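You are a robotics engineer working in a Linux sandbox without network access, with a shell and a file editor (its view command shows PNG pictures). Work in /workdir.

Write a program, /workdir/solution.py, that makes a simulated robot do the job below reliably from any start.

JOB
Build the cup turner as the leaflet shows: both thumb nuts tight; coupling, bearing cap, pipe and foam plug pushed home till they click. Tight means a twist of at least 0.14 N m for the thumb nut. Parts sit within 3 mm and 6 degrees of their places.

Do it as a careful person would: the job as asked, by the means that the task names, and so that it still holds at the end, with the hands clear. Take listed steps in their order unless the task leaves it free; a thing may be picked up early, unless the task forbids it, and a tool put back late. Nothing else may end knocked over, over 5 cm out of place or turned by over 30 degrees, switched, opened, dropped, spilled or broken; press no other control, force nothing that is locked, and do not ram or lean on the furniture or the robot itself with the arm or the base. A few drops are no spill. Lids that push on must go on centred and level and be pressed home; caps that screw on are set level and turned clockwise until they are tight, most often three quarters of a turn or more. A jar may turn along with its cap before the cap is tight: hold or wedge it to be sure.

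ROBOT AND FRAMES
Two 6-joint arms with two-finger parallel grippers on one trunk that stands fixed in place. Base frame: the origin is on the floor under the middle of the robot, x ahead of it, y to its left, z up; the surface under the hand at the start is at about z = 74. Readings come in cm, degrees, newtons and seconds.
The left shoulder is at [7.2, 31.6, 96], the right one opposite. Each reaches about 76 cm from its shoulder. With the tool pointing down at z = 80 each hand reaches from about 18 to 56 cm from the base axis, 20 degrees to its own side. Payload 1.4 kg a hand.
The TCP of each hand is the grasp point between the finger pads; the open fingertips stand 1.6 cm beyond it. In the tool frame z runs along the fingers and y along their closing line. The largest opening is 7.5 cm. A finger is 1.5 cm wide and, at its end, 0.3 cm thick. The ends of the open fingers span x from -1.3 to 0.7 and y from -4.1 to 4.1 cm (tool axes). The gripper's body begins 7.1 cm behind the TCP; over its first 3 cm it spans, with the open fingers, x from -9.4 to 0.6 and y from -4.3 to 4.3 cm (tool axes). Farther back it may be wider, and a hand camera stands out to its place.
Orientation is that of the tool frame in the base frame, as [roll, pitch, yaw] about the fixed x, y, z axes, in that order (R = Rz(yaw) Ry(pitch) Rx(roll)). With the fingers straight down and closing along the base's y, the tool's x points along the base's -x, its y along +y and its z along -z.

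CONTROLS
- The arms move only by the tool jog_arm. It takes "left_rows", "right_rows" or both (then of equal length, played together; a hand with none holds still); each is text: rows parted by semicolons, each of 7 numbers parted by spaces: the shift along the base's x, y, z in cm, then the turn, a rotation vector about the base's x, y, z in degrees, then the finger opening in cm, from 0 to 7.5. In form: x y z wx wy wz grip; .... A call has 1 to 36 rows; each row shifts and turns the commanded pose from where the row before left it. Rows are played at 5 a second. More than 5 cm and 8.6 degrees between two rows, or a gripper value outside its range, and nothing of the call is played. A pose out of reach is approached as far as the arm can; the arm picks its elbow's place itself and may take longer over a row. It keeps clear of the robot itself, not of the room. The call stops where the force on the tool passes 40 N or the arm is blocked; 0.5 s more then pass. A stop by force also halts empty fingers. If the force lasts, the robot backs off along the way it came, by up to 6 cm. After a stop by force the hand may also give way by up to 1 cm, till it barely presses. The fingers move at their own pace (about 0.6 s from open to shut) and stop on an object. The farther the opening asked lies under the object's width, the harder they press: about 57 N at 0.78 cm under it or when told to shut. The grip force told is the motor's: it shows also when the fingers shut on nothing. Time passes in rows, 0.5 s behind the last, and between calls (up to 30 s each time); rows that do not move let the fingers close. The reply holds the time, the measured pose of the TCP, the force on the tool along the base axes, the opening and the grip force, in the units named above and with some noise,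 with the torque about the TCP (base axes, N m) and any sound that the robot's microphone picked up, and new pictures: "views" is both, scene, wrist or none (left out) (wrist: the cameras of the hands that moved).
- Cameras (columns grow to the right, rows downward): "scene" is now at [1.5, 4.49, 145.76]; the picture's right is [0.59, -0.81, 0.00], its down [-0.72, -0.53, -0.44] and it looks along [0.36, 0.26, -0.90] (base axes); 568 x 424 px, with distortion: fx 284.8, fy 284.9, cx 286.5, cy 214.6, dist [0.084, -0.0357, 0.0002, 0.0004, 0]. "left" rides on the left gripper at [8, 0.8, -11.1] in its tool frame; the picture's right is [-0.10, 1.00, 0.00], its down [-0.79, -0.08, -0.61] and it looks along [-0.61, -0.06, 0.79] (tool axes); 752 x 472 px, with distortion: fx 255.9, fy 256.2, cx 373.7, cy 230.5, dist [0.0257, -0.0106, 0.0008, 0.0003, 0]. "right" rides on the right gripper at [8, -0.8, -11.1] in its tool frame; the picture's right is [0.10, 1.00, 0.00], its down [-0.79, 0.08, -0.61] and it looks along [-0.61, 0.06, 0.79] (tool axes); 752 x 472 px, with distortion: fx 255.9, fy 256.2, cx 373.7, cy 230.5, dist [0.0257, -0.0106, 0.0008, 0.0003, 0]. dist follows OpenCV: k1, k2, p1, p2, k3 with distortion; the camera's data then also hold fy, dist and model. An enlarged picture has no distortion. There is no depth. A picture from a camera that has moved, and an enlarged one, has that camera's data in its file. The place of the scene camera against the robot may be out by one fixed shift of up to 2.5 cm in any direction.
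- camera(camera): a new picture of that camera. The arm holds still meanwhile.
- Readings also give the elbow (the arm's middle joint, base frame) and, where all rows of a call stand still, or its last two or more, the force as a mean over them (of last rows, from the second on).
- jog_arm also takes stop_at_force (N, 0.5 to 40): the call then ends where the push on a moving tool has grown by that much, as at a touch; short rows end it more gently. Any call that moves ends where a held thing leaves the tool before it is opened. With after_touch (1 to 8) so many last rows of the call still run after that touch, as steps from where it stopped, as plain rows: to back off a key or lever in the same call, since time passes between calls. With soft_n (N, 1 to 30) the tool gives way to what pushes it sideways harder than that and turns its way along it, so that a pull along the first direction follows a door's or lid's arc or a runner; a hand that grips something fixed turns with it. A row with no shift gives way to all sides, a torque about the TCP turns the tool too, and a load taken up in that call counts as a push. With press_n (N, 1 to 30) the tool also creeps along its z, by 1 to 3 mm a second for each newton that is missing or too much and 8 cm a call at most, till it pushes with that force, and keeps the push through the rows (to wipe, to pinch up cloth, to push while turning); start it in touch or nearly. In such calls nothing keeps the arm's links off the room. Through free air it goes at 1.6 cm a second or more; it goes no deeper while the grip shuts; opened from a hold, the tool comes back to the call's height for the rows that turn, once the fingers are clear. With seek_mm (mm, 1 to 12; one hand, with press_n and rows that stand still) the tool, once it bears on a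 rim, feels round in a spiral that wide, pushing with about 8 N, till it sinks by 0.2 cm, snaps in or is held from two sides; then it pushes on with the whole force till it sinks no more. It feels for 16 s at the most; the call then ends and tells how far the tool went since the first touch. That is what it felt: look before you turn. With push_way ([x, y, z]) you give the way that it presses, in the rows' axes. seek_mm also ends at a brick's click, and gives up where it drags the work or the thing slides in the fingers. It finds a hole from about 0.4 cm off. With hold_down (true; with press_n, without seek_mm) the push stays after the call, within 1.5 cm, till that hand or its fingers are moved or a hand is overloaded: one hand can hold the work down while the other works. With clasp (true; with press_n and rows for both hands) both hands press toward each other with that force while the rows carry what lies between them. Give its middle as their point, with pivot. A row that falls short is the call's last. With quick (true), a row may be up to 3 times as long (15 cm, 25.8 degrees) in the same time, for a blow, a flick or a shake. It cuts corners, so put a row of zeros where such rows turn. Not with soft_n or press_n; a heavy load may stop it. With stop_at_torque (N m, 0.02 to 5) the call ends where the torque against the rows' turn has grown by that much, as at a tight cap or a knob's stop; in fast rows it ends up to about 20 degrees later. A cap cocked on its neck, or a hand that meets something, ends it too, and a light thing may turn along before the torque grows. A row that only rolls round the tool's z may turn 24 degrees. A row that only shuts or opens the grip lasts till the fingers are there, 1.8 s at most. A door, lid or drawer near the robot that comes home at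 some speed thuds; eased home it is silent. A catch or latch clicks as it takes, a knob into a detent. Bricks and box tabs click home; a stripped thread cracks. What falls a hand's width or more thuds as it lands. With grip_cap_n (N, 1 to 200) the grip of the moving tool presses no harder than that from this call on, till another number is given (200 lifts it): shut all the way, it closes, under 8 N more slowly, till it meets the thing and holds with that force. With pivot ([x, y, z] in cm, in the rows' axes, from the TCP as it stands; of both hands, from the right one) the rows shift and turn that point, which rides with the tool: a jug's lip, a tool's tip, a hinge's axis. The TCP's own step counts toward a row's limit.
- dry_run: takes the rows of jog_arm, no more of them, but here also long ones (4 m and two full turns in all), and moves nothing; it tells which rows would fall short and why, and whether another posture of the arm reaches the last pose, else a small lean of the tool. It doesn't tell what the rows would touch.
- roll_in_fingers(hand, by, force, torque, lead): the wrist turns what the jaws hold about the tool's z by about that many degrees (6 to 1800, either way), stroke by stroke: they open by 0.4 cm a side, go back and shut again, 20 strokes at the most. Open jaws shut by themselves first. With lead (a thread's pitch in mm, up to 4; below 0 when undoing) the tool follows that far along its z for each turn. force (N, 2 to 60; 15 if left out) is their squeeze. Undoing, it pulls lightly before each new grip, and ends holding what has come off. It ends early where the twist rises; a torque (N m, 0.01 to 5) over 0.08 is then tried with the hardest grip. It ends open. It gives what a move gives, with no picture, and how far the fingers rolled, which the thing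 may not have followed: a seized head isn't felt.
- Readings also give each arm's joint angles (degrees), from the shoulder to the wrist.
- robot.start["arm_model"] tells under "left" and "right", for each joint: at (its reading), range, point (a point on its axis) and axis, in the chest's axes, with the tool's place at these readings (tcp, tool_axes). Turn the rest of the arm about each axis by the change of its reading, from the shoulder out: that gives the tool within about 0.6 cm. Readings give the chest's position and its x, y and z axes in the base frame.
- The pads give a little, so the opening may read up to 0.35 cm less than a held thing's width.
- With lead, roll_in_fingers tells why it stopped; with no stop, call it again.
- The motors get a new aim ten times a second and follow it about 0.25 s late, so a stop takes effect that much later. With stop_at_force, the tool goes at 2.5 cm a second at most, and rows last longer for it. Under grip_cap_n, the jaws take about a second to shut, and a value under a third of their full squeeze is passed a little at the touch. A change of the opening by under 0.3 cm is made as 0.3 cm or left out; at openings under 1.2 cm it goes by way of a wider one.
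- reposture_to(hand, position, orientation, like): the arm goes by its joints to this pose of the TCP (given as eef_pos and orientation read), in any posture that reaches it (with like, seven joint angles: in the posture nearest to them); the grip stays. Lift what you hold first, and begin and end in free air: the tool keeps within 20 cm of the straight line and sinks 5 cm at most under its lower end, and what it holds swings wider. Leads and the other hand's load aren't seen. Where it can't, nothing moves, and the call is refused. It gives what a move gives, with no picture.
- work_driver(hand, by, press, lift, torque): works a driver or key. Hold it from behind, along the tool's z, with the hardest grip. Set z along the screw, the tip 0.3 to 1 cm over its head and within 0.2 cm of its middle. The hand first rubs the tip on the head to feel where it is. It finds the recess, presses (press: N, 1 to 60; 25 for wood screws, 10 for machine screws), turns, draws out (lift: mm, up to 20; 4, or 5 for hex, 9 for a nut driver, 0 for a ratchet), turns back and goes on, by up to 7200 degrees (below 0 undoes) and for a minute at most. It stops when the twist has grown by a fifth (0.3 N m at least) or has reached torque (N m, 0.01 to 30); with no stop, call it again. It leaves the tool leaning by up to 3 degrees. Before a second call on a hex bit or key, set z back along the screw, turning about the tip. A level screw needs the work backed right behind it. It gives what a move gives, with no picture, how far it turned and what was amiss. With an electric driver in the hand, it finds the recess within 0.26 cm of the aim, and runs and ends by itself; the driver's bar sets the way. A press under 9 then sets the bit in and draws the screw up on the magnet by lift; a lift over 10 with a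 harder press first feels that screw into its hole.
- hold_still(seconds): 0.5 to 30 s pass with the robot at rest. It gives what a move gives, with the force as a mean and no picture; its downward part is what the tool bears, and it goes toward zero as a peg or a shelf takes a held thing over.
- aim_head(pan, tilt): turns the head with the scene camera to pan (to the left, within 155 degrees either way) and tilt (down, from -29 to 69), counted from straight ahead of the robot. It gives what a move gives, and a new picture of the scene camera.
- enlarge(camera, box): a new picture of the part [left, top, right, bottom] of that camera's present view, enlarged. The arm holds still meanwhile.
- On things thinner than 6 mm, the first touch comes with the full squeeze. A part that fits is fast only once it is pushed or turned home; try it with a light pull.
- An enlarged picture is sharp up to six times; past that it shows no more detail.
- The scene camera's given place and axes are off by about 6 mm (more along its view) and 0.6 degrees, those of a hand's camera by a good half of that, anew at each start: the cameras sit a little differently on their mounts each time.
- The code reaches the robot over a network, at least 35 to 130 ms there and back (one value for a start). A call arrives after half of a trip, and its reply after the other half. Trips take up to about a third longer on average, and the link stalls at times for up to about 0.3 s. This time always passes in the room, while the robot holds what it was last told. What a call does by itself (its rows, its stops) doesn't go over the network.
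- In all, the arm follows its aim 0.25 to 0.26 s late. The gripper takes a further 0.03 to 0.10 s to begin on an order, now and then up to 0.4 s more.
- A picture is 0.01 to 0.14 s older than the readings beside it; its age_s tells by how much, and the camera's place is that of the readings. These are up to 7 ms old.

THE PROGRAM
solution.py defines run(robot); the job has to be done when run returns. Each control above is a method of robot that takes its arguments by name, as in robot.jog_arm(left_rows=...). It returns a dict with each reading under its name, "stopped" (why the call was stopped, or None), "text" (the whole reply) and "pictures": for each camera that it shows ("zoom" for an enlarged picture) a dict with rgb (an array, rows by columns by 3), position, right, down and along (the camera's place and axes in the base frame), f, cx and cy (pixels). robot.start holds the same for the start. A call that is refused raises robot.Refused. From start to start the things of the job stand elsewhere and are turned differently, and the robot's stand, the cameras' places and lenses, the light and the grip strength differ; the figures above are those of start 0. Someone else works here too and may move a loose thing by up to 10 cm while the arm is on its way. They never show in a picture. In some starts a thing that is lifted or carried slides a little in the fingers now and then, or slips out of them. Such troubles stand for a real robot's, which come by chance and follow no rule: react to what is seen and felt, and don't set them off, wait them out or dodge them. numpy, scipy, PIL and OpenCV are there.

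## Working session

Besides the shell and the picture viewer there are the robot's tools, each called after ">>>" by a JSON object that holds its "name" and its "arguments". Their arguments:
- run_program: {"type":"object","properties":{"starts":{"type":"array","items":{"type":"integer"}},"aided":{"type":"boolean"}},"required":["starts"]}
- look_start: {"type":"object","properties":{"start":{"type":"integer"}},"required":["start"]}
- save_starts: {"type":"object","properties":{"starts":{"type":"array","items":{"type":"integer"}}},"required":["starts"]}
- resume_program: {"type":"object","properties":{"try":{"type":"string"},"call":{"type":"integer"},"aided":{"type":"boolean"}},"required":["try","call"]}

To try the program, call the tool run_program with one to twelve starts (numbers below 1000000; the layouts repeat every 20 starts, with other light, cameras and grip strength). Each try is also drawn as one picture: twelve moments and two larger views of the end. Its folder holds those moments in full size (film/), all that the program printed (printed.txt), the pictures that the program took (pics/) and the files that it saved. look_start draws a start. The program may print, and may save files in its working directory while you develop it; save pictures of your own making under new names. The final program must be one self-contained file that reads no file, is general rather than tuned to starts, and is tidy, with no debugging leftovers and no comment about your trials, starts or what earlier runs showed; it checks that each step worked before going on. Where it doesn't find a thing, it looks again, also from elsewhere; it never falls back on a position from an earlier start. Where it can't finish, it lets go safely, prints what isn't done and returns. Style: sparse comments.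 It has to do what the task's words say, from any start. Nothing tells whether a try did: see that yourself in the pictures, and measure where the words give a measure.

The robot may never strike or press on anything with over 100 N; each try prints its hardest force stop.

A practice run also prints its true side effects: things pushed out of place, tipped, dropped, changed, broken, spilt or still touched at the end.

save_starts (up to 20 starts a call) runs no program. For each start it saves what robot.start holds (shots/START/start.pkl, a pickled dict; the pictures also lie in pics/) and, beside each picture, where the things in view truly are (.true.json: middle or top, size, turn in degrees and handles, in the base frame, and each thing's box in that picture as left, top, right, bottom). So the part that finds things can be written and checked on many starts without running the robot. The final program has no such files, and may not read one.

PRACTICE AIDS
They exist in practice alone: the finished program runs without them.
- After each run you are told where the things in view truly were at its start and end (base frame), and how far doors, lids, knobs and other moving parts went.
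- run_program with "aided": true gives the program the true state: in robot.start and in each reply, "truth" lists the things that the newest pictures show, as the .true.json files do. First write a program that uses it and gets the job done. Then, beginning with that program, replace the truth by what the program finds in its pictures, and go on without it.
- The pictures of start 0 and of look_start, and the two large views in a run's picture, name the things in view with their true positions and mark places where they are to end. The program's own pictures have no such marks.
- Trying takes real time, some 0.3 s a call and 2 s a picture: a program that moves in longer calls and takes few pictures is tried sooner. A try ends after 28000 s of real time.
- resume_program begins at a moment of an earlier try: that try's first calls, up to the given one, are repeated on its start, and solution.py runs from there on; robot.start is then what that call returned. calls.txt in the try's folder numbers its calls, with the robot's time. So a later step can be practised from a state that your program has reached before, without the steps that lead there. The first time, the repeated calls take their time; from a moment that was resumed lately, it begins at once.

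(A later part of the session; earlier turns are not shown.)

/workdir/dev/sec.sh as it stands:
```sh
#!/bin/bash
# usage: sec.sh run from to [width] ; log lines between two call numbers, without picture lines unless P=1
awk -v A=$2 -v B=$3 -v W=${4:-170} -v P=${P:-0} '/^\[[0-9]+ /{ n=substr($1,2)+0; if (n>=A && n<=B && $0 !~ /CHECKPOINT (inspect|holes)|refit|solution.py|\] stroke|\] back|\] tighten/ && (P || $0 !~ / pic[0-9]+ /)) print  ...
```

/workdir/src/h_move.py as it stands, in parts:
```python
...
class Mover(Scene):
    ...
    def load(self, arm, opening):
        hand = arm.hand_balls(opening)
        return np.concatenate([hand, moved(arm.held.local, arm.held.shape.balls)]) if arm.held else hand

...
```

>>> {"name": "run_program", "arguments": {"starts": [64,69,80,85,86,88,89,94,95,96,97,99], "aided": true}}

```text
start 64: the program ran to its end; ended at 1563 s after 673 calls; force stops 0; side effects: none; picture: runs/061_start64/film.png
truly, at the start (base frame, cm): turner base middle [33.9, 25.3, 75.0], turned -173.0 degrees; motor upright middle [36.6, 69.9, 81.0], turned -90.0 degrees; pipe upright middle [36.7, 62.9, 80.0], turned -90.0 degrees; drip tray middle [21.5, -2.7, 76.7], turned -83.0 degrees; geared motor middle [36.7, 54.8, 79.0], turned 96.0 degrees; clamp bar middle [24.7, 65.0, 76.4], turned 119.0 degrees; bearing bush middle [32.5, -9.9, 77.6], turned -175.0 degrees; thumb nut middle [36.3, 59.6, 76.4], turned 82.0 degrees; thumb nut middle [23.4, 45.8, 74.6], turned -157.0 degrees; shaft coupling middle [31.6, -2.9, 77.1], turned 98.0 degrees; bearing cap middle [29.0, 53.8, 76.4], turned -19.0 degrees; banded pipe middle [39.4, -0.4, 76.8], turned -175.0 degrees; green foam plug middle [30.6, 5.2, 78.6], turned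 -83.0 degrees; pipe parts board middle [30.0, -1.6, 75.0], turned -83.0 degrees; cup turner leaflet middle [65.6, 33.1, 87.3], turned -98.0 degrees; purple t-shirt middle [35.1, -39.0, 76.8], its own corners (two of the hem, then the upper outer ends) [[33.3, -45.3, 74.2], [42.0, -42.4, 74.2], [44.7, -39.4, 74.1], [26.9, -43.4, 74.1]], the middle of its top edge [37.2, -29.0, 74.2], 20% lying open
truly, at the end (base frame, cm): turner base middle [33.5, 28.9, 75.0], turned -90.0 degrees; motor upright middle [33.6, 40.4, 81.3], turned -90.0 degrees; pipe upright middle [33.5, 29.4, 80.3], turned -90.0 degrees; drip tray middle [33.5, 20.4, 76.6], turned -90.0 degrees; geared motor middle [33.5, 39.6, 83.6], turned 116.0 degrees; clamp bar middle [33.5, 40.5, 86.6], turned 89.0 degrees; bearing bush middle [33.5, 29.4, 83.6], turned 179.0 degrees; thumb nut middle [37.3, 40.4, 87.8], turned -19.0 degrees; thumb nut middle [29.9, 40.4, 87.8], turned 66.0 degrees; shaft coupling middle [33.5, 37.0, 83.6], turned 8.0 degrees; bearing cap middle [33.5, 29.4, 85.8], turned 89.0 degrees; banded pipe middle [33.5, 27.0, 83.5], turned 1.0 degrees; green foam plug middle [33.5, 18.2, 83.4], turned 2.0 degrees; motor parts board middle [30.7, 61.9, 75.4], turned -90.0 degrees; purple t-shirt middle [35.1, -39.0, 76.8], its own corners (two of the hem, then the upper outer ends) [[33.3, -45.3, 74.2], [42.0, -42.4, 74.2], [44.7, -39.4, 74.1], [26.9, -43.4, 74.1]], the middle of its top edge [37.2, -29.0, 74.2], 20% lying open
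t=1554 done: 12 troubles: ['139:the left hand meets something', '160:the drip tray is not where it was']
JUDGE foam[ 0.03  0.   -0.2 ]
done 1755s real, cpu 226

start 69: the program ran to its end; ended at 1818 s after 777 calls; force stops 0; side effects: none; picture: runs/061_start69/film.png
truly, at the start (base frame, cm): turner base middle [39.4, 25.4, 75.0], turned -79.0 degrees; motor upright middle [36.2, 64.4, 81.0], turned -88.0 degrees; pipe upright middle [36.5, 57.4, 80.0], turned -88.0 degrees; drip tray middle [25.9, -4.9, 76.7], turned -92.0 degrees; geared motor middle [36.8, 49.3, 79.0], turned 97.0 degrees; clamp bar middle [19.3, 64.8, 76.4], turned -170.0 degrees; bearing bush middle [35.7, -13.7, 77.6], turned 176.0 degrees; thumb nut middle [25.3, 65.3, 76.4], turned 6.0 degrees; thumb nut middle [34.3, 43.5, 75.1], turned 2.0 degrees; shaft coupling middle [35.9, -6.6, 77.1], turned 89.0 degrees; bearing cap middle [46.4, 57.7, 74.6], turned -143.0 degrees; banded pipe middle [43.9, -5.4, 76.8], turned 176.0 degrees; green foam plug middle [36.1, 1.6, 78.6], turned -92.0 degrees; pipe parts board middle [34.4, -5.1, 75.0], turned -92.0 degrees; motor parts board middle [30.5, 56.2, 75.4], turned -88.0 degrees; purple t-shirt middle [35.1, -44.0, 76.8], its own corners (two of the hem, then the upper outer ends) [[33.3, -50.3, 74.2], [42.0, -47.4, 74.2], [44.7, -44.4, 74.1], [26.9, -48.4, 74.1]], the middle of its top edge [37.2, -34.0, 74.2], 20% lying open
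truly, at the end (base frame, cm): turner base middle [39.4, 25.5, 75.0], turned -79.0 degrees; motor upright middle [37.2, 36.8, 81.3], turned -79.0 degrees; pipe upright middle [39.3, 26.0, 80.4], turned -79.0 degrees; drip tray middle [41.1, 17.2, 76.6], turned -79.0 degrees; geared motor middle [37.4, 36.1, 83.6], turned -77.0 degrees; clamp bar middle [37.1, 36.9, 86.6], turned 101.0 degrees; bearing bush middle [39.3, 25.9, 83.6], turned -170.0 degrees; thumb nut middle [33.6, 36.1, 87.8], turned 82.0 degrees; thumb nut middle [40.8, 37.5, 87.8], turned 73.0 degrees; shaft coupling middle [37.9, 33.5, 83.6], turned 21.0 degrees; bearing cap middle [39.4, 25.9, 85.8], turned -79.0 degrees; banded pipe middle [39.7, 23.7, 83.5], turned 12.0 degrees; green foam plug middle [41.4, 15.1, 83.4], turned -176.0 degrees; motor parts board middle [30.5, 56.1, 75.4], turned -88.0 degrees; purple t-shirt middle [35.1, -44.0, 76.8], its own corners (two of the hem, then the upper outer ends) [[33.3, -50.3, 74.2], [42.0, -47.4, 74.2], [44.7, -44.4, 74.1], [26.9, -48.4, 74.1]], the middle of its top edge [37.2, -34.0, 74.2], 20% lying open
t=1804 done: 12 troubles: ['557:the bearing cap does not click']
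JUDGE foam[-0.08 -0.02 -0.2 ]
done 2002s real, cpu 297

start 80: the program ran to its end; ended at 1502 s after 621 calls; force stops 0; side effects: none; picture: runs/061_start80/film.png
truly, at the start (base frame, cm): turner base middle [32.5, 30.0, 75.0], turned -90.0 degrees; motor upright middle [37.2, 70.3, 81.0], turned -89.0 degrees; pipe upright middle [37.4, 63.3, 80.0], turned -89.0 degrees; drip tray middle [19.7, 11.2, 76.7], turned 67.0 degrees; geared motor middle [37.6, 55.2, 79.0], turned 97.0 degrees; clamp bar middle [45.1, 72.1, 76.4], turned -4.0 degrees; bearing bush middle [31.6, -8.8, 77.6], turned -95.0 degrees; thumb nut middle [31.1, 59.6, 76.4], turned 131.0 degrees; thumb nut middle [29.8, 47.2, 74.6], turned 6.0 degrees; shaft coupling middle [31.8, -1.8, 77.1], turned 89.0 degrees; bearing cap middle [19.9, 66.8, 76.4], turned 180.0 degrees; banded pipe middle [39.8, -0.5, 76.8], turned -95.0 degrees; green foam plug middle [31.9, 6.4, 78.6], turned -91.0 degrees; pipe parts board middle [30.3, -0.3, 75.0], turned -91.0 degrees; motor parts board middle [31.4, 62.2, 75.4], turned -89.0 degrees; purple t-shirt middle [35.1, -39.0, 76.8], its own corners (two of the hem, then the upper outer ends) [[33.3, -45.3, 74.2], [42.0, -42.4, 74.2], [44.7, -39.4, 74.1], [26.9, -43.4, 74.1]], the middle of its top edge [37.2, -29.0, 74.2], 20% lying open
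truly, at the end (base frame, cm): turner base middle [32.5, 30.0, 75.0], turned -90.0 degrees; motor upright middle [32.4, 41.6, 81.3], turned -90.0 degrees; pipe upright middle [32.5, 30.5, 80.3], turned -90.0 degrees; drip tray middle [32.5, 21.6, 76.6], turned -90.0 degrees; geared motor middle [32.4, 40.8, 83.6], turned -73.0 degrees; clamp bar middle [32.5, 41.6, 86.6], turned -91.0 degrees; bearing bush middle [32.5, 30.5, 83.6], turned 179.0 degrees; thumb nut middle [28.7, 41.6, 87.8], turned -69.0 degrees; thumb nut middle [36.1, 41.6, 87.8], turned -103.0 degrees; shaft coupling middle [32.5, 38.2, 83.6], turned 75.0 degrees; bearing cap middle [32.5, 30.5, 85.8], turned -90.0 degrees; banded pipe middle [32.5, 28.2, 83.5], turned 1.0 degrees; green foam plug middle [32.6, 19.4, 83.4], turned 2.0 degrees; motor parts board middle [31.4, 62.2, 75.4], turned -89.0 degrees; purple t-shirt middle [35.1, -39.0, 76.8], its own corners (two of the hem, then the upper outer ends) [[33.3, -45.3, 74.2], [42.0, -42.4, 74.2], [44.7, -39.4, 74.1], [26.9, -43.4, 74.1]], the middle of its top edge [37.2, -29.0, 74.2], 20% lying open
t=1488 done: 12 troubles: None
JUDGE foam[-0.07  0.1  -0.2 ]
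done 1624s real, cpu 211

start 85: the program ran to its end; ended at 1641 s after 652 calls; force stops 0; side effects: none; picture: runs/061_start85/film.png
truly, at the start (base frame, cm): turner base middle [32.5, 20.0, 75.0], turned -90.0 degrees; motor upright middle [39.1, 60.1, 81.0], turned -87.0 degrees; pipe upright middle [39.5, 53.1, 80.0], turned -87.0 degrees; drip tray middle [21.3, 0.6, 76.7], turned 70.0 degrees; geared motor middle [39.9, 45.0, 79.0], turned 96.0 degrees; clamp bar middle [26.1, 59.9, 76.4], turned -87.0 degrees; bearing bush middle [31.7, -18.2, 77.6], turned -102.0 degrees; thumb nut middle [21.1, 50.0, 76.4], turned 18.0 degrees; thumb nut middle [31.8, 37.0, 74.6], turned -29.0 degrees; shaft coupling middle [31.9, -11.2, 77.1], turned 88.0 degrees; bearing cap middle [28.9, 48.2, 76.4], turned 13.0 degrees; banded pipe middle [40.0, -9.9, 76.8], turned -102.0 degrees; green foam plug middle [32.2, -3.0, 78.6], turned -92.0 degrees; motor parts board middle [33.5, 51.8, 75.4], turned -87.0 degrees; pipe parts board middle [30.5, -9.6, 75.0], turned -92.0 degrees; cup turner leaflet middle [63.4, 26.2, 87.3], turned -98.0 degrees
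truly, at the end (base frame, cm): turner base middle [32.5, 20.0, 75.0], turned -90.0 degrees; motor upright middle [32.6, 31.6, 81.3], turned -90.0 degrees; pipe upright middle [32.5, 20.6, 80.3], turned -90.0 degrees; drip tray middle [32.6, 11.5, 76.6], turned 90.0 degrees; geared motor middle [32.6, 30.8, 83.6], turned -165.0 degrees; clamp bar middle [32.6, 31.7, 86.6], turned -90.0 degrees; bearing bush middle [32.5, 20.5, 83.6], turned 1.0 degrees; thumb nut middle [28.9, 31.6, 87.8], turned -110.0 degrees; thumb nut middle [36.3, 31.6, 87.8], turned 177.0 degrees; shaft coupling middle [32.6, 28.2, 83.6], turned 49.0 degrees; bearing cap middle [32.5, 20.6, 85.8], turned 90.0 degrees; banded pipe middle [32.5, 18.2, 83.5], turned 52.0 degrees; green foam plug middle [32.5, 9.4, 83.4], turned 178.0 degrees; purple t-shirt middle [35.1, -49.0, 76.8], its own corners (two of the hem, then the upper outer ends) [[33.3, -55.3, 74.2], [42.0, -52.4, 74.2], [44.7, -49.4, 74.1], [26.9, -53.4, 74.1]], the middle of its top edge [37.2, -39.0, 74.2], 20% lying open; motor parts board middle [33.4, 52.2, 75.4], turned -88.0 degrees
t=1627 done: 12 troubles: None
JUDGE bar[-0.2  0.1 -0. ] foam[-0.07  0.   -0.2 ]
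done 1920s real, cpu 334

start 86: the program ran to its end; ended at 1920 s after 792 calls; force stops 0; side effects: none; picture: runs/061_start86/film.png
truly, at the start (base frame, cm): turner base middle [35.9, 25.1, 75.0], turned -96.0 degrees; motor upright middle [49.5, 63.9, 81.0], turned -104.0 degrees; pipe upright middle [47.8, 57.1, 80.0], turned -104.0 degrees; drip tray middle [35.0, 2.0, 76.7], turned 82.0 degrees; geared motor middle [45.9, 49.2, 79.0], turned 84.0 degrees; clamp bar middle [38.9, 68.6, 76.4], turned -157.0 degrees; bearing bush middle [44.1, -14.2, 77.6], turned -112.0 degrees; thumb nut middle [57.4, 63.6, 76.4], turned 56.0 degrees; thumb nut middle [27.6, 45.7, 74.6], turned -14.0 degrees; shaft coupling middle [43.8, -7.2, 77.1], turned 93.0 degrees; bearing cap middle [25.2, 60.5, 74.7], turned 145.0 degrees; banded pipe middle [51.8, -5.3, 76.8], turned -112.0 degrees; green foam plug middle [43.5, 1.0, 78.6], turned -88.0 degrees; pipe parts board middle [42.3, -5.7, 75.0], turned -88.0 degrees; motor parts board middle [41.8, 57.6, 75.4], turned -104.0 degrees
truly, at the end (base frame, cm): turner base middle [35.9, 25.2, 75.0], turned -96.0 degrees; motor upright middle [37.1, 36.6, 81.3], turned -96.0 degrees; pipe upright middle [36.0, 25.6, 80.4], turned -96.0 degrees; drip tray middle [35.1, 16.7, 76.6], turned 84.0 degrees; geared motor middle [37.0, 35.9, 83.6], turned -94.0 degrees; clamp bar middle [37.1, 36.7, 86.6], turned 84.0 degrees; bearing bush middle [36.0, 25.6, 83.6], turned 173.0 degrees; thumb nut middle [33.4, 37.0, 87.8], turned -95.0 degrees; thumb nut middle [40.8, 36.3, 87.8], turned 4.0 degrees; shaft coupling middle [36.8, 33.3, 83.6], turned 112.0 degrees; bearing cap middle [36.0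, 25.6, 85.8], turned 85.0 degrees; banded pipe middle [35.7, 23.3, 83.5], turned -5.0 degrees; green foam plug middle [34.8, 14.6, 83.4], turned 12.0 degrees
t=1907 done: 12 troubles: ['597:the bearing cap does not click']
JUDGE foam[-0.01  0.01 -0.2 ]
done 2050s real, cpu 279

start 88: the program ran to its end; ended at 1658 s after 669 calls; force stops 0; side effects: none; picture: runs/061_start88/film.png
truly, at the start (base frame, cm): turner base middle [36.4, 18.2, 75.0], turned -172.0 degrees; motor upright middle [45.6, 50.1, 81.0], turned -100.0 degrees; pipe upright middle [44.4, 43.2, 80.0], turned -100.0 degrees; drip tray middle [30.1, -17.2, 76.7], turned -120.0 degrees; geared motor middle [43.0, 35.2, 79.0], turned 85.0 degrees; clamp bar middle [25.9, 55.0, 76.4], turned -114.0 degrees; bearing bush middle [38.2, -23.4, 77.6], turned 127.0 degrees; thumb nut middle [56.3, 43.4, 74.6], turned 150.0 degrees; thumb nut middle [24.1, 32.0, 74.6], turned 56.0 degrees; shaft coupling middle [39.1, -16.5, 77.1], turned 83.0 degrees; bearing cap middle [29.9, 42.7, 76.4], turned -81.0 degrees; banded pipe middle [47.2, -16.0, 76.8], turned 127.0 degrees; green foam plug middle [40.2, -8.4, 78.6], turned -98.0 degrees; motor parts board middle [38.3, 43.2, 75.4], turned -100.0 degrees; pipe parts board middle [37.8, -14.8, 75.0], turned -97.0 degrees
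truly, at the end (base frame, cm): turner base middle [38.4, 14.8, 75.0], turned -94.0 degrees; motor upright middle [39.2, 26.3, 81.3], turned -94.0 degrees; pipe upright middle [38.5, 15.3, 80.3], turned -94.0 degrees; drip tray middle [37.8, 6.2, 76.6], turned -94.0 degrees; geared motor middle [39.2, 25.4, 83.6], turned 93.0 degrees; clamp bar middle [39.1, 26.3, 86.6], turned 85.0 degrees; bearing bush middle [38.5, 15.2, 83.6], turned -4.0 degrees; thumb nut middle [35.5, 26.5, 87.8], turned 71.0 degrees; thumb nut middle [42.9, 26.0, 87.8], turned -92.0 degrees; shaft coupling middle [39.0, 22.8, 83.6], turned -3.0 degrees; bearing cap middle [38.5, 15.3, 85.8], turned -94.0 degrees; banded pipe middle [38.3, 12.9, 83.5], turned 34.0 degrees; green foam plug middle [37.7, 4.1, 83.4], turned 110.0 degrees; motor parts board middle [38.4, 43.3, 75.4], turned -100.0 degrees; purple t-shirt middle [40.1, -54.0, 76.8], its own corners (two of the hem, then the upper outer ends) [[38.3, -60.3, 74.2], [47.0, -57.4, 74.2], [49.7, -54.4, 74.1], [31.9, -58.4, 74.1]], the middle of its top edge [42.2, -44.0, 74.2], 20% lying open
t=1638 done: 12 troubles: None
JUDGE foam[ 0.05  0.05 -0.2 ]
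done 1762s real, cpu 244

start 89: the program ran to its end; ended at 2064 s after 835 calls; force stops 0; side effects: none; picture: runs/061_start89/film.png
truly, at the start (base frame, cm): turner base middle [39.4, 25.4, 75.0], turned -79.0 degrees; motor upright middle [36.2, 64.4, 81.0], turned -88.0 degrees; pipe upright middle [36.4, 57.4, 80.0], turned -88.0 degrees; drip tray middle [25.9, -4.9, 76.7], turned -92.0 degrees; geared motor middle [36.8, 49.3, 79.0], turned 97.0 degrees; clamp bar middle [19.3, 64.8, 76.4], turned -170.0 degrees; bearing bush middle [35.7, -13.6, 77.6], turned 176.0 degrees; thumb nut middle [25.3, 65.3, 76.4], turned 6.0 degrees; thumb nut middle [34.3, 43.5, 75.1], turned 2.0 degrees; shaft coupling middle [35.9, -6.6, 77.1], turned 89.0 degrees; bearing cap middle [46.4, 57.7, 74.6], turned -143.0 degrees; banded pipe middle [43.9, -5.3, 76.8], turned 176.0 degrees; green foam plug middle [36.1, 1.6, 78.6], turned -92.0 degrees; pipe parts board middle [34.4, -5.1, 75.0], turned -92.0 degrees; motor parts board middle [30.5, 56.2, 75.4], turned -88.0 degrees; purple t-shirt middle [35.1, -44.0, 76.8], its own corners (two of the hem, then the upper outer ends) [[33.3, -50.3, 74.2], [42.0, -47.4, 74.2], [44.7, -44.4, 74.1], [26.9, -48.4, 74.1]], the middle of its top edge [37.2, -34.0, 74.2], 20% lying open
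truly, at the end (base frame, cm): turner base middle [39.7, 25.1, 75.0], turned -90.0 degrees; motor upright middle [39.7, 36.6, 81.3], turned -90.0 degrees; pipe upright middle [39.7, 25.5, 80.4], turned -90.0 degrees; drip tray middle [39.8, 16.5, 76.6], turned -90.0 degrees; geared motor middle [39.7, 35.8, 83.6], turned -89.0 degrees; clamp bar middle [39.6, 36.7, 86.6], turned 90.0 degrees; bearing bush middle [39.7, 25.5, 83.6], turned -1.0 degrees; thumb nut middle [36.0, 36.6, 87.8], turned -46.0 degrees; thumb nut middle [43.4, 36.6, 87.8], turned -23.0 degrees; shaft coupling middle [39.7, 33.3, 83.6], turned 7.0 degrees; bearing cap middle [39.7, 25.5, 85.8], turned 90.0 degrees; banded pipe middle [39.7, 23.2, 83.5], turned 1.0 degrees; green foam plug middle [39.7, 14.4, 83.4], turned 159.0 degrees; motor parts board middle [30.5, 56.1, 75.4], turned -88.0 degrees; purple t-shirt middle [35.1, -44.0, 76.8], its own corners (two of the hem, then the upper outer ends) [[33.3, -50.3, 74.2], [42.0, -47.4, 74.2], [44.7, -44.4, 74.1], [26.9, -48.4, 74.1]], the middle of its top edge [37.2, -34.0, 74.2], 20% lying open
t=2048 done: 12 troubles: ['72:the fingers missed the first nut', '517:the left hand meets something', '523:the bush is not where it was', '577:the fingers missed the bush']
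JUDGE foam[ 0.03  0.   -0.2 ]
done 2265s real, cpu 413

start 94: the program ran to its end; ended at 1639 s after 706 calls; force stops 0; side effects: none; picture: runs/061_start94/film.png
truly, at the start (base frame, cm): turner base middle [36.7, 29.5, 75.0], turned 96.0 degrees; motor upright middle [44.2, 69.1, 81.0], turned -85.0 degrees; pipe upright middle [44.8, 62.1, 80.0], turned -85.0 degrees; drip tray middle [30.6, -3.3, 76.7], turned 80.0 degrees; geared motor middle [45.5, 54.0, 79.0], turned 98.0 degrees; clamp bar middle [25.3, 71.3, 76.4], turned 121.0 degrees; bearing bush middle [39.9, -9.3, 77.6], turned 138.0 degrees; thumb nut middle [35.0, 58.7, 76.4], turned -47.0 degrees; thumb nut middle [32.9, 48.1, 76.4], turned -136.0 degrees; shaft coupling middle [39.9, -2.3, 77.1], turned 90.0 degrees; bearing cap middle [29.2, 59.2, 76.4], turned -90.0 degrees; banded pipe middle [47.9, -0.9, 76.8], turned 138.0 degrees; green foam plug middle [40.0, 5.9, 78.6], turned -91.0 degrees; pipe parts board middle [38.4, -0.8, 75.0], turned -91.0 degrees; motor parts board middle [38.9, 60.6, 75.4], turned -85.0 degrees; purple t-shirt middle [45.1, -39.0, 76.8], its own corners (two of the hem, then the upper outer ends) [[43.3, -45.3, 74.2], [52.0, -42.4, 74.2], [54.7, -39.4, 74.1], [36.9, -43.4, 74.1]], the middle of its top edge [47.2, -29.0, 74.2], 20% lying open
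truly, at the end (base frame, cm): turner base middle [34.1, 28.9, 75.0], turned -91.0 degrees; motor upright middle [34.3, 40.5, 81.4], turned -91.0 degrees; pipe upright middle [34.2, 29.4, 80.4], turned -91.0 degrees; drip tray middle [33.9, 20.3, 76.6], turned 89.0 degrees; geared motor middle [34.3, 39.7, 83.6], turned -91.0 degrees; clamp bar middle [34.4, 40.6, 86.6], turned 89.0 degrees; bearing bush middle [34.2, 29.3, 83.6], turned 179.0 degrees; thumb nut middle [38.0, 40.5, 87.8], turned -64.0 degrees; thumb nut middle [30.6, 40.6, 87.8], turned 163.0 degrees; shaft coupling middle [34.3, 37.1, 83.6], turned 16.0 degrees; bearing cap middle [34.2, 29.3, 85.8], turned 89.0 degrees; banded pipe middle [34.2, 27.1, 83.5], turned 1.0 degrees; green foam plug middle [34.1, 18.3, 83.4], turned 145.0 degrees; motor parts board middle [38.9, 60.6, 75.4], turned -85.0 degrees
t=1627 done: 12 troubles: ['66:the left hand meets something', '515:the bearing cap does not click']
JUDGE bar[-0.2  0.1 -0. ] foam[-0.07  0.18 -0.2 ]
done 1711s real, cpu 227

start 95: the program ran to its end; ended at 1982 s after 813 calls; force stops 0; side effects: none; picture: runs/061_start95/film.png
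truly, at the start (base frame, cm): turner base middle [41.5, 16.9, 75.0], turned 13.0 degrees; motor upright middle [47.7, 54.3, 81.0], turned -84.0 degrees; pipe upright middle [48.4, 47.3, 80.0], turned -84.0 degrees; drip tray middle [34.7, -7.7, 76.7], turned 75.0 degrees; geared motor middle [49.3, 39.2, 79.0], turned 101.0 degrees; clamp bar middle [34.0, 51.0, 76.4], turned -99.0 degrees; bearing bush middle [45.5, -20.4, 77.6], turned -115.0 degrees; thumb nut middle [39.8, 36.9, 76.4], turned 133.0 degrees; thumb nut middle [34.6, 31.8, 75.1], turned -173.0 degrees; shaft coupling middle [45.8, -13.4, 77.1], turned 88.0 degrees; bearing cap middle [30.8, 41.4, 76.4], turned -124.0 degrees; banded pipe middle [53.8, -12.2, 76.8], turned -115.0 degrees; green foam plug middle [46.1, -5.2, 78.6], turned -92.0 degrees; pipe parts board middle [44.3, -11.8, 75.0], turned -92.0 degrees; motor parts board middle [42.6, 45.7, 75.4], turned -84.0 degrees; purple t-shirt middle [45.1, -49.0, 76.8], its own corners (two of the hem, then the upper outer ends) [[43.3, -55.3, 74.2], [52.0, -52.4, 74.2], [54.7, -49.4, 74.1], [36.9, -53.4, 74.1]], the middle of its top edge [47.2, -39.0, 74.2], 20% lying open
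truly, at the end (base frame, cm): turner base middle [44.3, 15.9, 75.0], turned -90.0 degrees; motor upright middle [44.4, 27.4, 81.3], turned -90.0 degrees; pipe upright middle [44.3, 16.4, 80.3], turned -90.0 degrees; drip tray middle [44.3, 7.4, 76.6], turned 90.0 degrees; geared motor middle [44.4, 26.6, 83.6], turned -117.0 degrees; clamp bar middle [44.3, 27.4, 86.6], turned -91.0 degrees; bearing bush middle [44.3, 16.3, 83.6], turned 0.0 degrees; thumb nut middle [48.1, 27.4, 87.8], turned 96.0 degrees; thumb nut middle [40.7, 27.4, 87.8], turned -47.0 degrees; shaft coupling middle [44.4, 24.0, 83.6], turned 10.0 degrees; bearing cap middle [44.3, 16.3, 85.8], turned 89.0 degrees; banded pipe middle [44.3, 14.0, 83.5], turned 1.0 degrees; green foam plug middle [44.2, 5.2, 83.5], turned 178.0 degrees
t=1968 done: 12 troubles: ['612:the bearing cap does not click']
JUDGE all within 0.2
done 2062s real, cpu 301

start 96: the program ran to its end; ended at 1459 s after 623 calls; force stops 0; side effects: none; picture: runs/061_start96/film.png
truly, at the start (base frame, cm): turner base middle [41.1, 10.3, 75.0], turned -93.0 degrees; motor upright middle [45.1, 50.3, 81.0], turned -90.0 degrees; pipe upright middle [45.1, 43.3, 80.0], turned -90.0 degrees; drip tray middle [28.7, -14.2, 76.7], turned -90.0 degrees; geared motor middle [45.1, 35.2, 79.0], turned 94.0 degrees; clamp bar middle [25.2, 52.2, 76.4], turned -166.0 degrees; bearing bush middle [40.1, -29.5, 77.6], turned -103.0 degrees; thumb nut middle [31.9, 46.5, 76.4], turned -49.0 degrees; thumb nut middle [28.8, 26.8, 74.6], turned -138.0 degrees; shaft coupling middle [39.4, -22.5, 77.1], turned 96.0 degrees; bearing cap middle [36.5, 50.4, 76.4], turned 55.0 degrees; banded pipe middle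 [47.2, -20.2, 76.8], turned -103.0 degrees; green foam plug middle [38.5, -14.3, 78.6], turned -84.0 degrees; pipe parts board middle [37.7, -21.2, 75.0], turned -84.0 degrees; motor parts board middle [39.1, 42.3, 75.4], turned -90.0 degrees; purple t-shirt middle [40.1, -59.0, 76.8], its own corners (two of the hem, then the upper outer ends) [[38.3, -65.3, 74.2], [47.0, -62.4, 74.2], [49.7, -59.4, 74.1], [31.9, -63.4, 74.1]], the middle of its top edge [42.2, -49.0, 74.2], 20% lying open
truly, at the end (base frame, cm): turner base middle [41.2, 10.5, 75.0], turned -94.0 degrees; motor upright middle [41.9, 22.0, 81.3], turned -94.0 degrees; pipe upright middle [41.2, 11.0, 80.4], turned -94.0 degrees; drip tray middle [40.7, 2.1, 76.6], turned -94.0 degrees; geared motor middle [41.9, 21.1, 83.6], turned 92.0 degrees; clamp bar middle [41.8, 22.0, 86.6], turned 86.0 degrees; bearing bush middle [41.2, 11.0, 83.6], turned -4.0 degrees; thumb nut middle [38.2, 22.2, 87.8], turned 28.0 degrees; thumb nut middle [45.6, 21.7, 87.8], turned 89.0 degrees; shaft coupling middle [41.7, 18.5, 83.6], turned -2.0 degrees; bearing cap middle [41.2, 11.0, 85.8], turned 86.0 degrees; banded pipe middle [41.0, 8.6, 83.5], turned 26.0 degrees; green foam plug middle [40.5, -0.2, 83.4], turned 22.0 degrees; purple t-shirt middle [40.1, -59.0, 76.8], its own corners (two of the hem, then the upper outer ends) [[38.3, -65.3, 74.2], [47.0, -62.4, 74.2], [49.7, -59.4, 74.1], [31.9, -63.4, 74.1]], the middle of its top edge [42.2, -49.0, 74.2], 20% lying open
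t=1446 done: 12 troubles: None
JUDGE bar[-0.01 -0.2  -0.  ] foam[ 0.05  0.05 -0.2 ]
done 1593s real, cpu 173

start 97: the program ran to its end; ended at 1698 s after 706 calls; force stops 0; side effects: none; picture: runs/061_start97/film.png
truly, at the start (base frame, cm): turner base middle [32.9, 29.3, 75.0], turned 88.0 degrees; motor upright middle [44.3, 68.8, 81.0], turned -82.0 degrees; pipe upright middle [45.3, 61.9, 80.0], turned -82.0 degrees; drip tray middle [26.7, 5.3, 76.7], turned 82.0 degrees; geared motor middle [46.4, 53.8, 79.0], turned 105.0 degrees; clamp bar middle [39.8, 65.0, 76.4], turned -81.0 degrees; bearing bush middle [40.4, -8.8, 77.6], turned -90.0 degrees; thumb nut middle [22.7, 56.0, 74.6], turned -8.0 degrees; thumb nut middle [44.1, 46.6, 74.6], turned 135.0 degrees; shaft coupling middle [40.1, -1.8, 77.1], turned 93.0 degrees; bearing cap middle [51.5, 73.5, 76.4], turned -19.0 degrees; banded pipe middle [48.0, 0.1, 76.8], turned -90.0 degrees; green foam plug middle [39.6, 6.4, 78.6], turned -87.0 degrees; pipe parts board middle [38.5, -0.4, 75.0], turned -87.0 degrees; motor parts board middle [39.5, 60.0, 75.4], turned -82.0 degrees; purple t-shirt middle [45.1, -39.0, 76.8], its own corners (two of the hem, then the upper outer ends) [[43.3, -45.3, 74.2], [52.0, -42.4, 74.2], [54.7, -39.4, 74.1], [36.9, -43.4, 74.1]], the middle of its top edge [47.2, -29.0, 74.2], 20% lying open
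truly, at the end (base frame, cm): turner base middle [34.0, 28.9, 75.0], turned -90.0 degrees; motor upright middle [34.0, 40.5, 81.3], turned -90.0 degrees; pipe upright middle [34.1, 29.4, 80.3], turned -90.0 degrees; drip tray middle [34.0, 20.4, 76.6], turned 90.0 degrees; geared motor middle [34.0, 39.7, 83.6], turned -90.0 degrees; clamp bar middle [34.1, 40.5, 86.6], turned -91.0 degrees; bearing bush middle [34.1, 29.4, 83.6], turned 180.0 degrees; thumb nut middle [30.3, 40.5, 87.8], turned -78.0 degrees; thumb nut middle [37.7, 40.5, 87.8], turned -1.0 degrees; shaft coupling middle [34.0, 37.2, 83.6], turned 6.0 degrees; bearing cap middle [34.1, 29.4, 85.8], turned -90.0 degrees; banded pipe middle [34.1, 27.1, 83.5], turned 1.0 degrees; green foam plug middle [34.1, 18.3, 83.4], turned 173.0 degrees; motor parts board middle [39.5, 60.0, 75.4], turned -82.0 degrees
t=1686 done: 12 troubles: ['341:the fingers missed the second nut']
JUDGE foam[-0.07  0.1  -0.2 ]
done 1854s real, cpu 252

start 99: the program ran to its end; ended at 1551 s after 645 calls; force stops 0; side effects: none; picture: runs/061_start99/film.png
truly, at the start (base frame, cm): turner base middle [35.5, 24.2, 75.0], turned 158.0 degrees; motor upright middle [45.0, 59.3, 81.0], turned -91.0 degrees; pipe upright middle [44.8, 52.3, 80.0], turned -91.0 degrees; drip tray middle [26.2, 5.0, 76.7], turned 164.0 degrees; geared motor middle [44.6, 44.2, 79.0], turned 91.0 degrees; clamp bar middle [28.4, 60.2, 76.4], turned 6.0 degrees; bearing bush middle [34.0, -16.3, 77.6], turned -108.0 degrees; thumb nut middle [33.6, 47.8, 76.4], turned -83.0 degrees; thumb nut middle [26.0, 40.3, 76.4], turned -6.0 degrees; shaft coupling middle [34.8, -9.3, 77.1], turned 84.0 degrees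; bearing cap middle [31.1, 52.1, 76.4], turned 77.0 degrees; banded pipe middle [42.9, -8.7, 76.8], turned -108.0 degrees; green foam plug middle [35.7, -1.2, 78.6], turned -96.0 degrees; pipe parts board middle [33.5, -7.7, 75.0], turned -96.0 degrees; motor parts board middle [38.8, 51.5, 75.4], turned -91.0 degrees; cup turner leaflet middle [68.8, 11.8, 87.3], turned -103.0 degrees
truly, at the end (base frame, cm): turner base middle [37.6, 22.2, 75.0], turned -90.0 degrees; motor upright middle [37.5, 33.7, 81.3], turned -90.0 degrees; pipe upright middle [37.5, 22.7, 80.4], turned -90.0 degrees; drip tray middle [37.6, 13.8, 76.6], turned 90.0 degrees; geared motor middle [37.5, 33.0, 83.6], turned -93.0 degrees; clamp bar middle [37.6, 33.8, 86.6], turned -90.0 degrees; bearing bush middle [37.5, 22.6, 83.6], turned 179.0 degrees; thumb nut middle [41.2, 33.8, 87.8], turned 107.0 degrees; thumb nut middle [33.8, 33.7, 87.8], turned -126.0 degrees; shaft coupling middle [37.5, 30.4, 83.6], turned 16.0 degrees; bearing cap middle [37.5, 22.7, 85.8], turned -90.0 degrees; banded pipe middle [37.5, 20.4, 83.5], turned 2.0 degrees; green foam plug middle [37.5, 11.6, 83.4], turned 161.0 degrees; motor parts board middle [38.8, 51.5, 75.4], turned -92.0 degrees; purple t-shirt middle [40.1, -49.0, 76.8], its own corners (two of the hem, then the upper outer ends) [[38.3, -55.3, 74.2], [47.0, -52.4, 74.2], [49.7, -49.4, 74.1], [31.9, -53.4, 74.1]], the middle of its top edge [42.2, -39.0, 74.2], 20% lying open
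t=1534 done: 12 troubles: None
JUDGE foam[-0.07 -0.1  -0.2 ]
done 1784s real, cpu 274
```

```bash
cd /workdir && cat > dev/rd.py <<'E'
import pickle, sys
run, a, b = sys.argv[1], int(sys.argv[2]), int(sys.argv[3]); side = sys.argv[4] if len(sys.argv) > 4 else 'left'
L = pickle.load(open(f'/workdir/runs/{run}/log.pkl', 'rb'))
for i in range(a - 1, b):
    n, k, r = L[i]
    if n == 'jog_arm': print(i + 1, r['t'], [x[0] for x in k if 'rows' in x], r[side + '_eef_pos'], r[side + '_orientation'], 'F', r[side + '_ft_force'], r[side + '_gripper_width'], r['stopped'] or '', r.get('heard') or '')
E
for a in "64 125 165" "94 58 70"; do set -- $a; echo "== $1"; dev/sec.sh 061_start$1 $2 $3 170 | grep -v "CHECKPOINT" | head -30; done; python dev/rd.py 061_start64 133 140; python dev/rd.py 061_start94 60 67
```

```text
== 64
[127 270s] try 5 [ 0.11 -0.07 0. ] 1.84
[128 273s] fed 1.83 [-2. -0.2 17.7] [0. 0.19 1.83]
[130 274s] weigh scene [ 0.11 -0.03 0.55 0.26 -1.15 0.31] (0.62)
[130 274s] weigh scene [ 0.11 -0.02 0.5 0.26 -1.31 0.37] (0.63)
[130 274s] weigh scene [ 0.12 -0.02 0.57 0.21 -1.06 0.27] (0.62)
[130 274s] weigh scene [ 0.12 -0.02 0.6 0.2 -0.96 0.26] (0.62)
[130 274s] weigh scene [ 0.12 -0.02 0.64 0.18 -0.81 0.23] (0.62)
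[130 274s] weigh scene [ 0.12 -0.02 0.7 0.15 -0.6 0.17] (0.61)
[130 274s] weigh scene [ 0.12 -0.02 0.8 0.09 -0.35 0.12] (0.58)
[130 274s] weigh scene [ -2.04 -0.02 -7.53 0.09 179.52 -0.44] (0.55)
[130 274s] hold [ 0.11 -0.02 0.5 0.26 -1.31 0.37] 0.00
[139 301s] TROUBLE the left hand meets something
[141 304s] ways pipe upright target (1 0) ((0.85 left False))
[145 314s] again False (base MU)
[145 314s] hold [-0.04 -0. 0.02 -0. -0.31 0.06] 0.00
[149 324s] try 0 [0. 0. 0.] 1.81
[150 327s] fed 0.95 [ 0.2 0. -0.6] [-0.03 0.02 0.95]
[151 330s] fed -0.08 [-0.4 0.6 2.9] [-0.01 0. -0.08]
[155 334s] pipe upright sits [ 0.01 0.06 -0.05 -0.08 -0.01 -0.13]
[158 342s] inspect drip tray [-0.37 -0.64 -0.67] ((105.03 1.19 B2 1 1) (72.78 1.23 B2 179 0) (17.81 0.79 B2 159 20) (11.58 0.73 B2 169 10))
[158 342s] ways drip tray target (17 16) ((4.74 left False) (7.33 right False))
[160 350s] again False (tray)
[160 350s] TROUBLE the drip tray is not where it was
[162 356s] outlook 0 left (tray)
[164 356s] drip tray [26.5 -6.25] ((71.85 1.24) (51.79 1.31) (3.06 0.61))
== 94
[60 108s] base [33.88 28.81] -90.10 0.98 None
[60 108s] ways motor upright target (14 0) ((3.43 left False))
[66 125s] TROUBLE the left hand meets something
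[68 128s] ways motor upright target (14 0) ((4.11 left False))
133 290.2 ['r'] [33.84, 29.24, 82.98] [179.5, 13.8, 179.4] F [0.4, 0.3, 6.1] 1.16  
137 295.6 ['l'] [33.64, 29.26, 82.67] [179.5, 11.7, 179.2] F [3.9, -1.2, 1.3] 1.16  
138 298.2 ['l'] [33.31, 29.3, 82.86] [179.6, 11.2, 179.4] F [1.8, -0.4, -0.6] 1.16  
139 300.9 ['l'] [32.44, 29.22, 83.05] [179.7, 9.0, 179.4] F [0.5, -0.2, 1.5] 1.16  
61 118.7 ['l'] [39.29, 69.11, 88.07] [-179.8, 15.9, -173.0] F [-0.4, 1.3, 0.8] 4.03  
63 120.8 ['l'] [40.04, 68.96, 84.76] [179.9, 14.6, -173.6] F [0.6, -0.3, 1.3] 4.03  
65 122.3 ['l'] [40.35, 68.92, 83.22] [179.5, 14.0, -173.4] F [-3.0, -2.7, 0.6] 4.03  
66 124.9 ['l'] [40.32, 68.79, 82.3] [180.0, 13.7, -173.2] F [0.0, -1.1, -0.6] 4.03  
```

```bash
cd /workdir && ls && ls -d 06* && wc -l src/*.py && grep -n "def settle" -A45 src/h_move.py
```

```text
dev
pics
runs
shots
solution.py
src
start0ls: cannot access '06*': No such file or directory
```

```bash
cd /workdir && ls runs | tail -15 && wc -l src/*.py && cat src/h_move.py
```

```text
058_start79
059_start64
060_start64
061_start64
061_start69
061_start80
061_start85
061_start86
061_start88
061_start89
061_start94
061_start95
061_start96
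061_start97
061_start99
   103 src/a_geom.py
   164 src/b_mesh.py
   197 src/c_parts.py
   324 src/d_vision.py
   199 src/e_arm.py
   225 src/f_scene.py
   140 src/h_move.py
   337 src/hh_find.py
   120 src/i_plan.py
   492 src/j_hand.py
   106 src/k_nut.py
   228 src/l_push.py
   212 src/m_job.py
  2847 total


# ---------------------------------------------------------------- moving

def tremor(moving, still):
    """A fading tremor that frees the joints of their friction."""
    sizes = np.r_[np.full(moving - 1, 1.8), np.linspace(2, 0.8, still), 0]
    return np.outer(sizes * (-1) ** np.arange(len(sizes)), FRICTION * (1, 1, -1, 1, -1, 1))


class Mover(Scene):
    def other(self, arm):
        return self.right if arm is self.left else self.left

    def jog(self, plans, **options):
        """Plays the joint aims of one or both arms; tells why it stopped, if it did."""
        rows = {arm: [] for arm in plans}
        for aims in zip(*plans.values()):
            count = max(arm.strides(arm.aim, aim, 3 if 'quick' in options else 1) for arm, aim in zip(plans, aims))
            for arm, aim in zip(plans, aims):
                rows[arm] += arm.rows(arm.aim, aim, count)
                arm.aim = aim
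        for k in range(0, max(map(len, rows.values())), 36):
            texts = {arm.side + '_rows': ';'.join(rows[arm][k:k + 36]) for arm in plans}
            stopped = self.call('jog_arm', views='none', **texts, **options)['stopped']
            if stopped:
                for arm in plans:
                    arm.aim = arm.q
                return stopped

    def follow(self, arm, path):
        """Moves through free air."""
        if np.isnan(path).any():
            raise Trouble('a pose is out of reach')
        if self.jog({arm: arm.aims(path)}):
            raise Trouble(f'the {arm.side} arm was stopped')
        arm.aim = arm.q + np.clip(arm.aim - arm.q, -1.3 * FRICTION, 1.3 * FRICTION)
        if norm(gap(arm.forward(arm.q), arm.forward(path[-1]))[:3]) > 4:
            raise Trouble(f'the {arm.side} arm fell short')

    def slide(self, arm, T, pace=1.0):
        self.follow(arm, arm.line(T, pace))

    def shake(self, arm, path, rows=9, **options):
        if np.isnan(path).any():
            raise Trouble('a pose is out of reach')
        if self.jog({arm: np.concatenate([path, [path[-1]] * rows]) + tremor(len(path), rows)}, **options):
            raise Trouble(f'the {arm.side} arm was stopped')

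    def settle(self, arm, T, within=0.1, tip=None):
        """Brings the tool, or its point tip, within that distance of its place in free air."""
        for gain in (0.75, 0.5, 0.4, 0.3):
            miss = gap(arm.T, T)
            lever = 0 * Z if tip is None else tip - arm.T[:3, 3]
            if norm(miss[:3] + np.cross(miss[3:], lever) * RAD) < within and norm(miss[3:]) < 7 * within:
                return
            if norm(miss[:3]) > 0.5 and arm.force @ unit(miss[:3]) < -11 or norm(miss[:3]) > 1 and gain < 0.75:
                raise Trouble(f'the {arm.side} hand meets something')
            self.shake(arm, arm.readings_for(T[None]))
            arm.aim = arm.aim + gain * (arm.q - arm.aim)

    def fingers(self, arm, opening, **options):
        arm.order = float(np.clip(opening, 0, WIDEST))
        self.jog({arm: [arm.aim]}, **options)

    def clutter(self, without=()):
        """The things on the table, and the space around the work that has not been looked at."""
        (low, high), every = self.span(), (-150, 150)
        blocks = [block(every, (high, 150), (0, 150)), block((10, 150), (-150, low), (70, 82)),
                  block((72 if self.things['leaflet'].known else 50, 150), every, (70, 101))]
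        for kit, frame in [(board.kit[0], board.T @ board.kit[1]) for board in self.boards() if board.kit]:
            blocks += carried([b for name in kit for b in RAILS.get(name, [])], frame)
        things = [thing for thing in self.known() if thing not in without]
        return blocks + [b for thing in things for b in carried(thing.shape.blocks, thing.T)]

    def room(self, arm, without=(), extra=()):
        """What an arm has to keep clear of."""
        blocks = self.clutter((arm.held, *without)) + carried([block((-30, 60), (-150, 150), (-10, 0))], self.table.T)
        if not all(self.things[name].known for name in HOLDERS):
            blocks.append(block((10, 150), (-150, 150), (70, 88)))
        if self.other(arm) not in without:
            blocks += self.other(arm).blocks()
        return Solids(blocks + list(extra))

    def clearance(self, arm, room, q, hand):
        true = arm.true(q)
        return min(room.clearance(moved(arm.forward(true), hand)), room.clearance(arm.link_balls(true)),
                   TRUNK.clearance(moved(arm.forward(q), hand)) + 0.7)

    def load(self, arm, opening):
        hand = arm.hand_balls(opening)
        return np.concatenate([hand, moved(arm.held.local, arm.held.shape.balls)]) if arm.held else hand

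    def route(self, arm, goal, opening):
        """Joint readings that lead to the goal with room to spare."""
        room, hand, random = self.room(arm), self.load(arm, opening), self.belief.random
        ends = [(arm.forward(q)[:3, 3], self.clearance(arm, room, q, hand)) for q in (arm.q, goal)]

        def steps(points, pace):
            legs = []
                n = max(norm((b - a)[:3]) / 4.2, norm((b - a)[3:]) / 7.5) / pace
                legs.append(np.linspace(a, b, int(n) + 2)[1:])
            return np.concatenate(legs)

        def free(points, spare):
            for q in random.permutation(steps(points, 0.5)):
                at = arm.forward(q)[:3, 3]
                need = min([spare] + [c - 0.25 + 0.15 * norm(at - p) for p, c in ends])
                if self.clearance(arm, room, q, hand) < need:
                    return False
            return True

        routes = [[arm.q, goal]]
        for k in range(260):
            lifts = np.array([[0, -1, -0.3, 0.6, 0, 0]]) * random.uniform(2, 14 + k / 8, (2, 1))
            vias = np.array([arm.q, goal]) + lifts + random.normal(size=(2, 6)) * k / 14
            vias = np.clip(vias, np.maximum(LOW + 2, (-180, -90, 26, -90, 0, -180)), HIGH - 2)
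            routes.append([arm.q, *[vias, vias[:1], vias[1:], [vias.mean(0)]][k % 4], goal])
        routes.sort(key=lambda points: len(steps(points, 0.5)))
        for spare in (2.2, 1.0):
            for points in routes:
                if free(points, spare):
                    return steps(points, 0.75 if arm.held else 1.0)
        raise Trouble(f'the {arm.side} arm finds no way')

    def travel(self, arm, T, opening=None):
        goal = arm.readings_for(T) if T.shape == (4, 4) else T
        if np.isnan(goal).any():
            raise Trouble('a pose is out of reach')
        opening = arm.opening if opening is None else opening
        path = self.route(arm, goal, max(opening, arm.opening))
        if not arm.held:
            arm.order = opening
        self.follow(arm, np.concatenate([path, [goal]]))

    def park(self, arm):
        goal = np.array([-88.0, -25, 112, 70, 90, 0])
        if np.abs(arm.q - goal).max() > 4 and not arm.held:
            self.travel(arm, goal)
```

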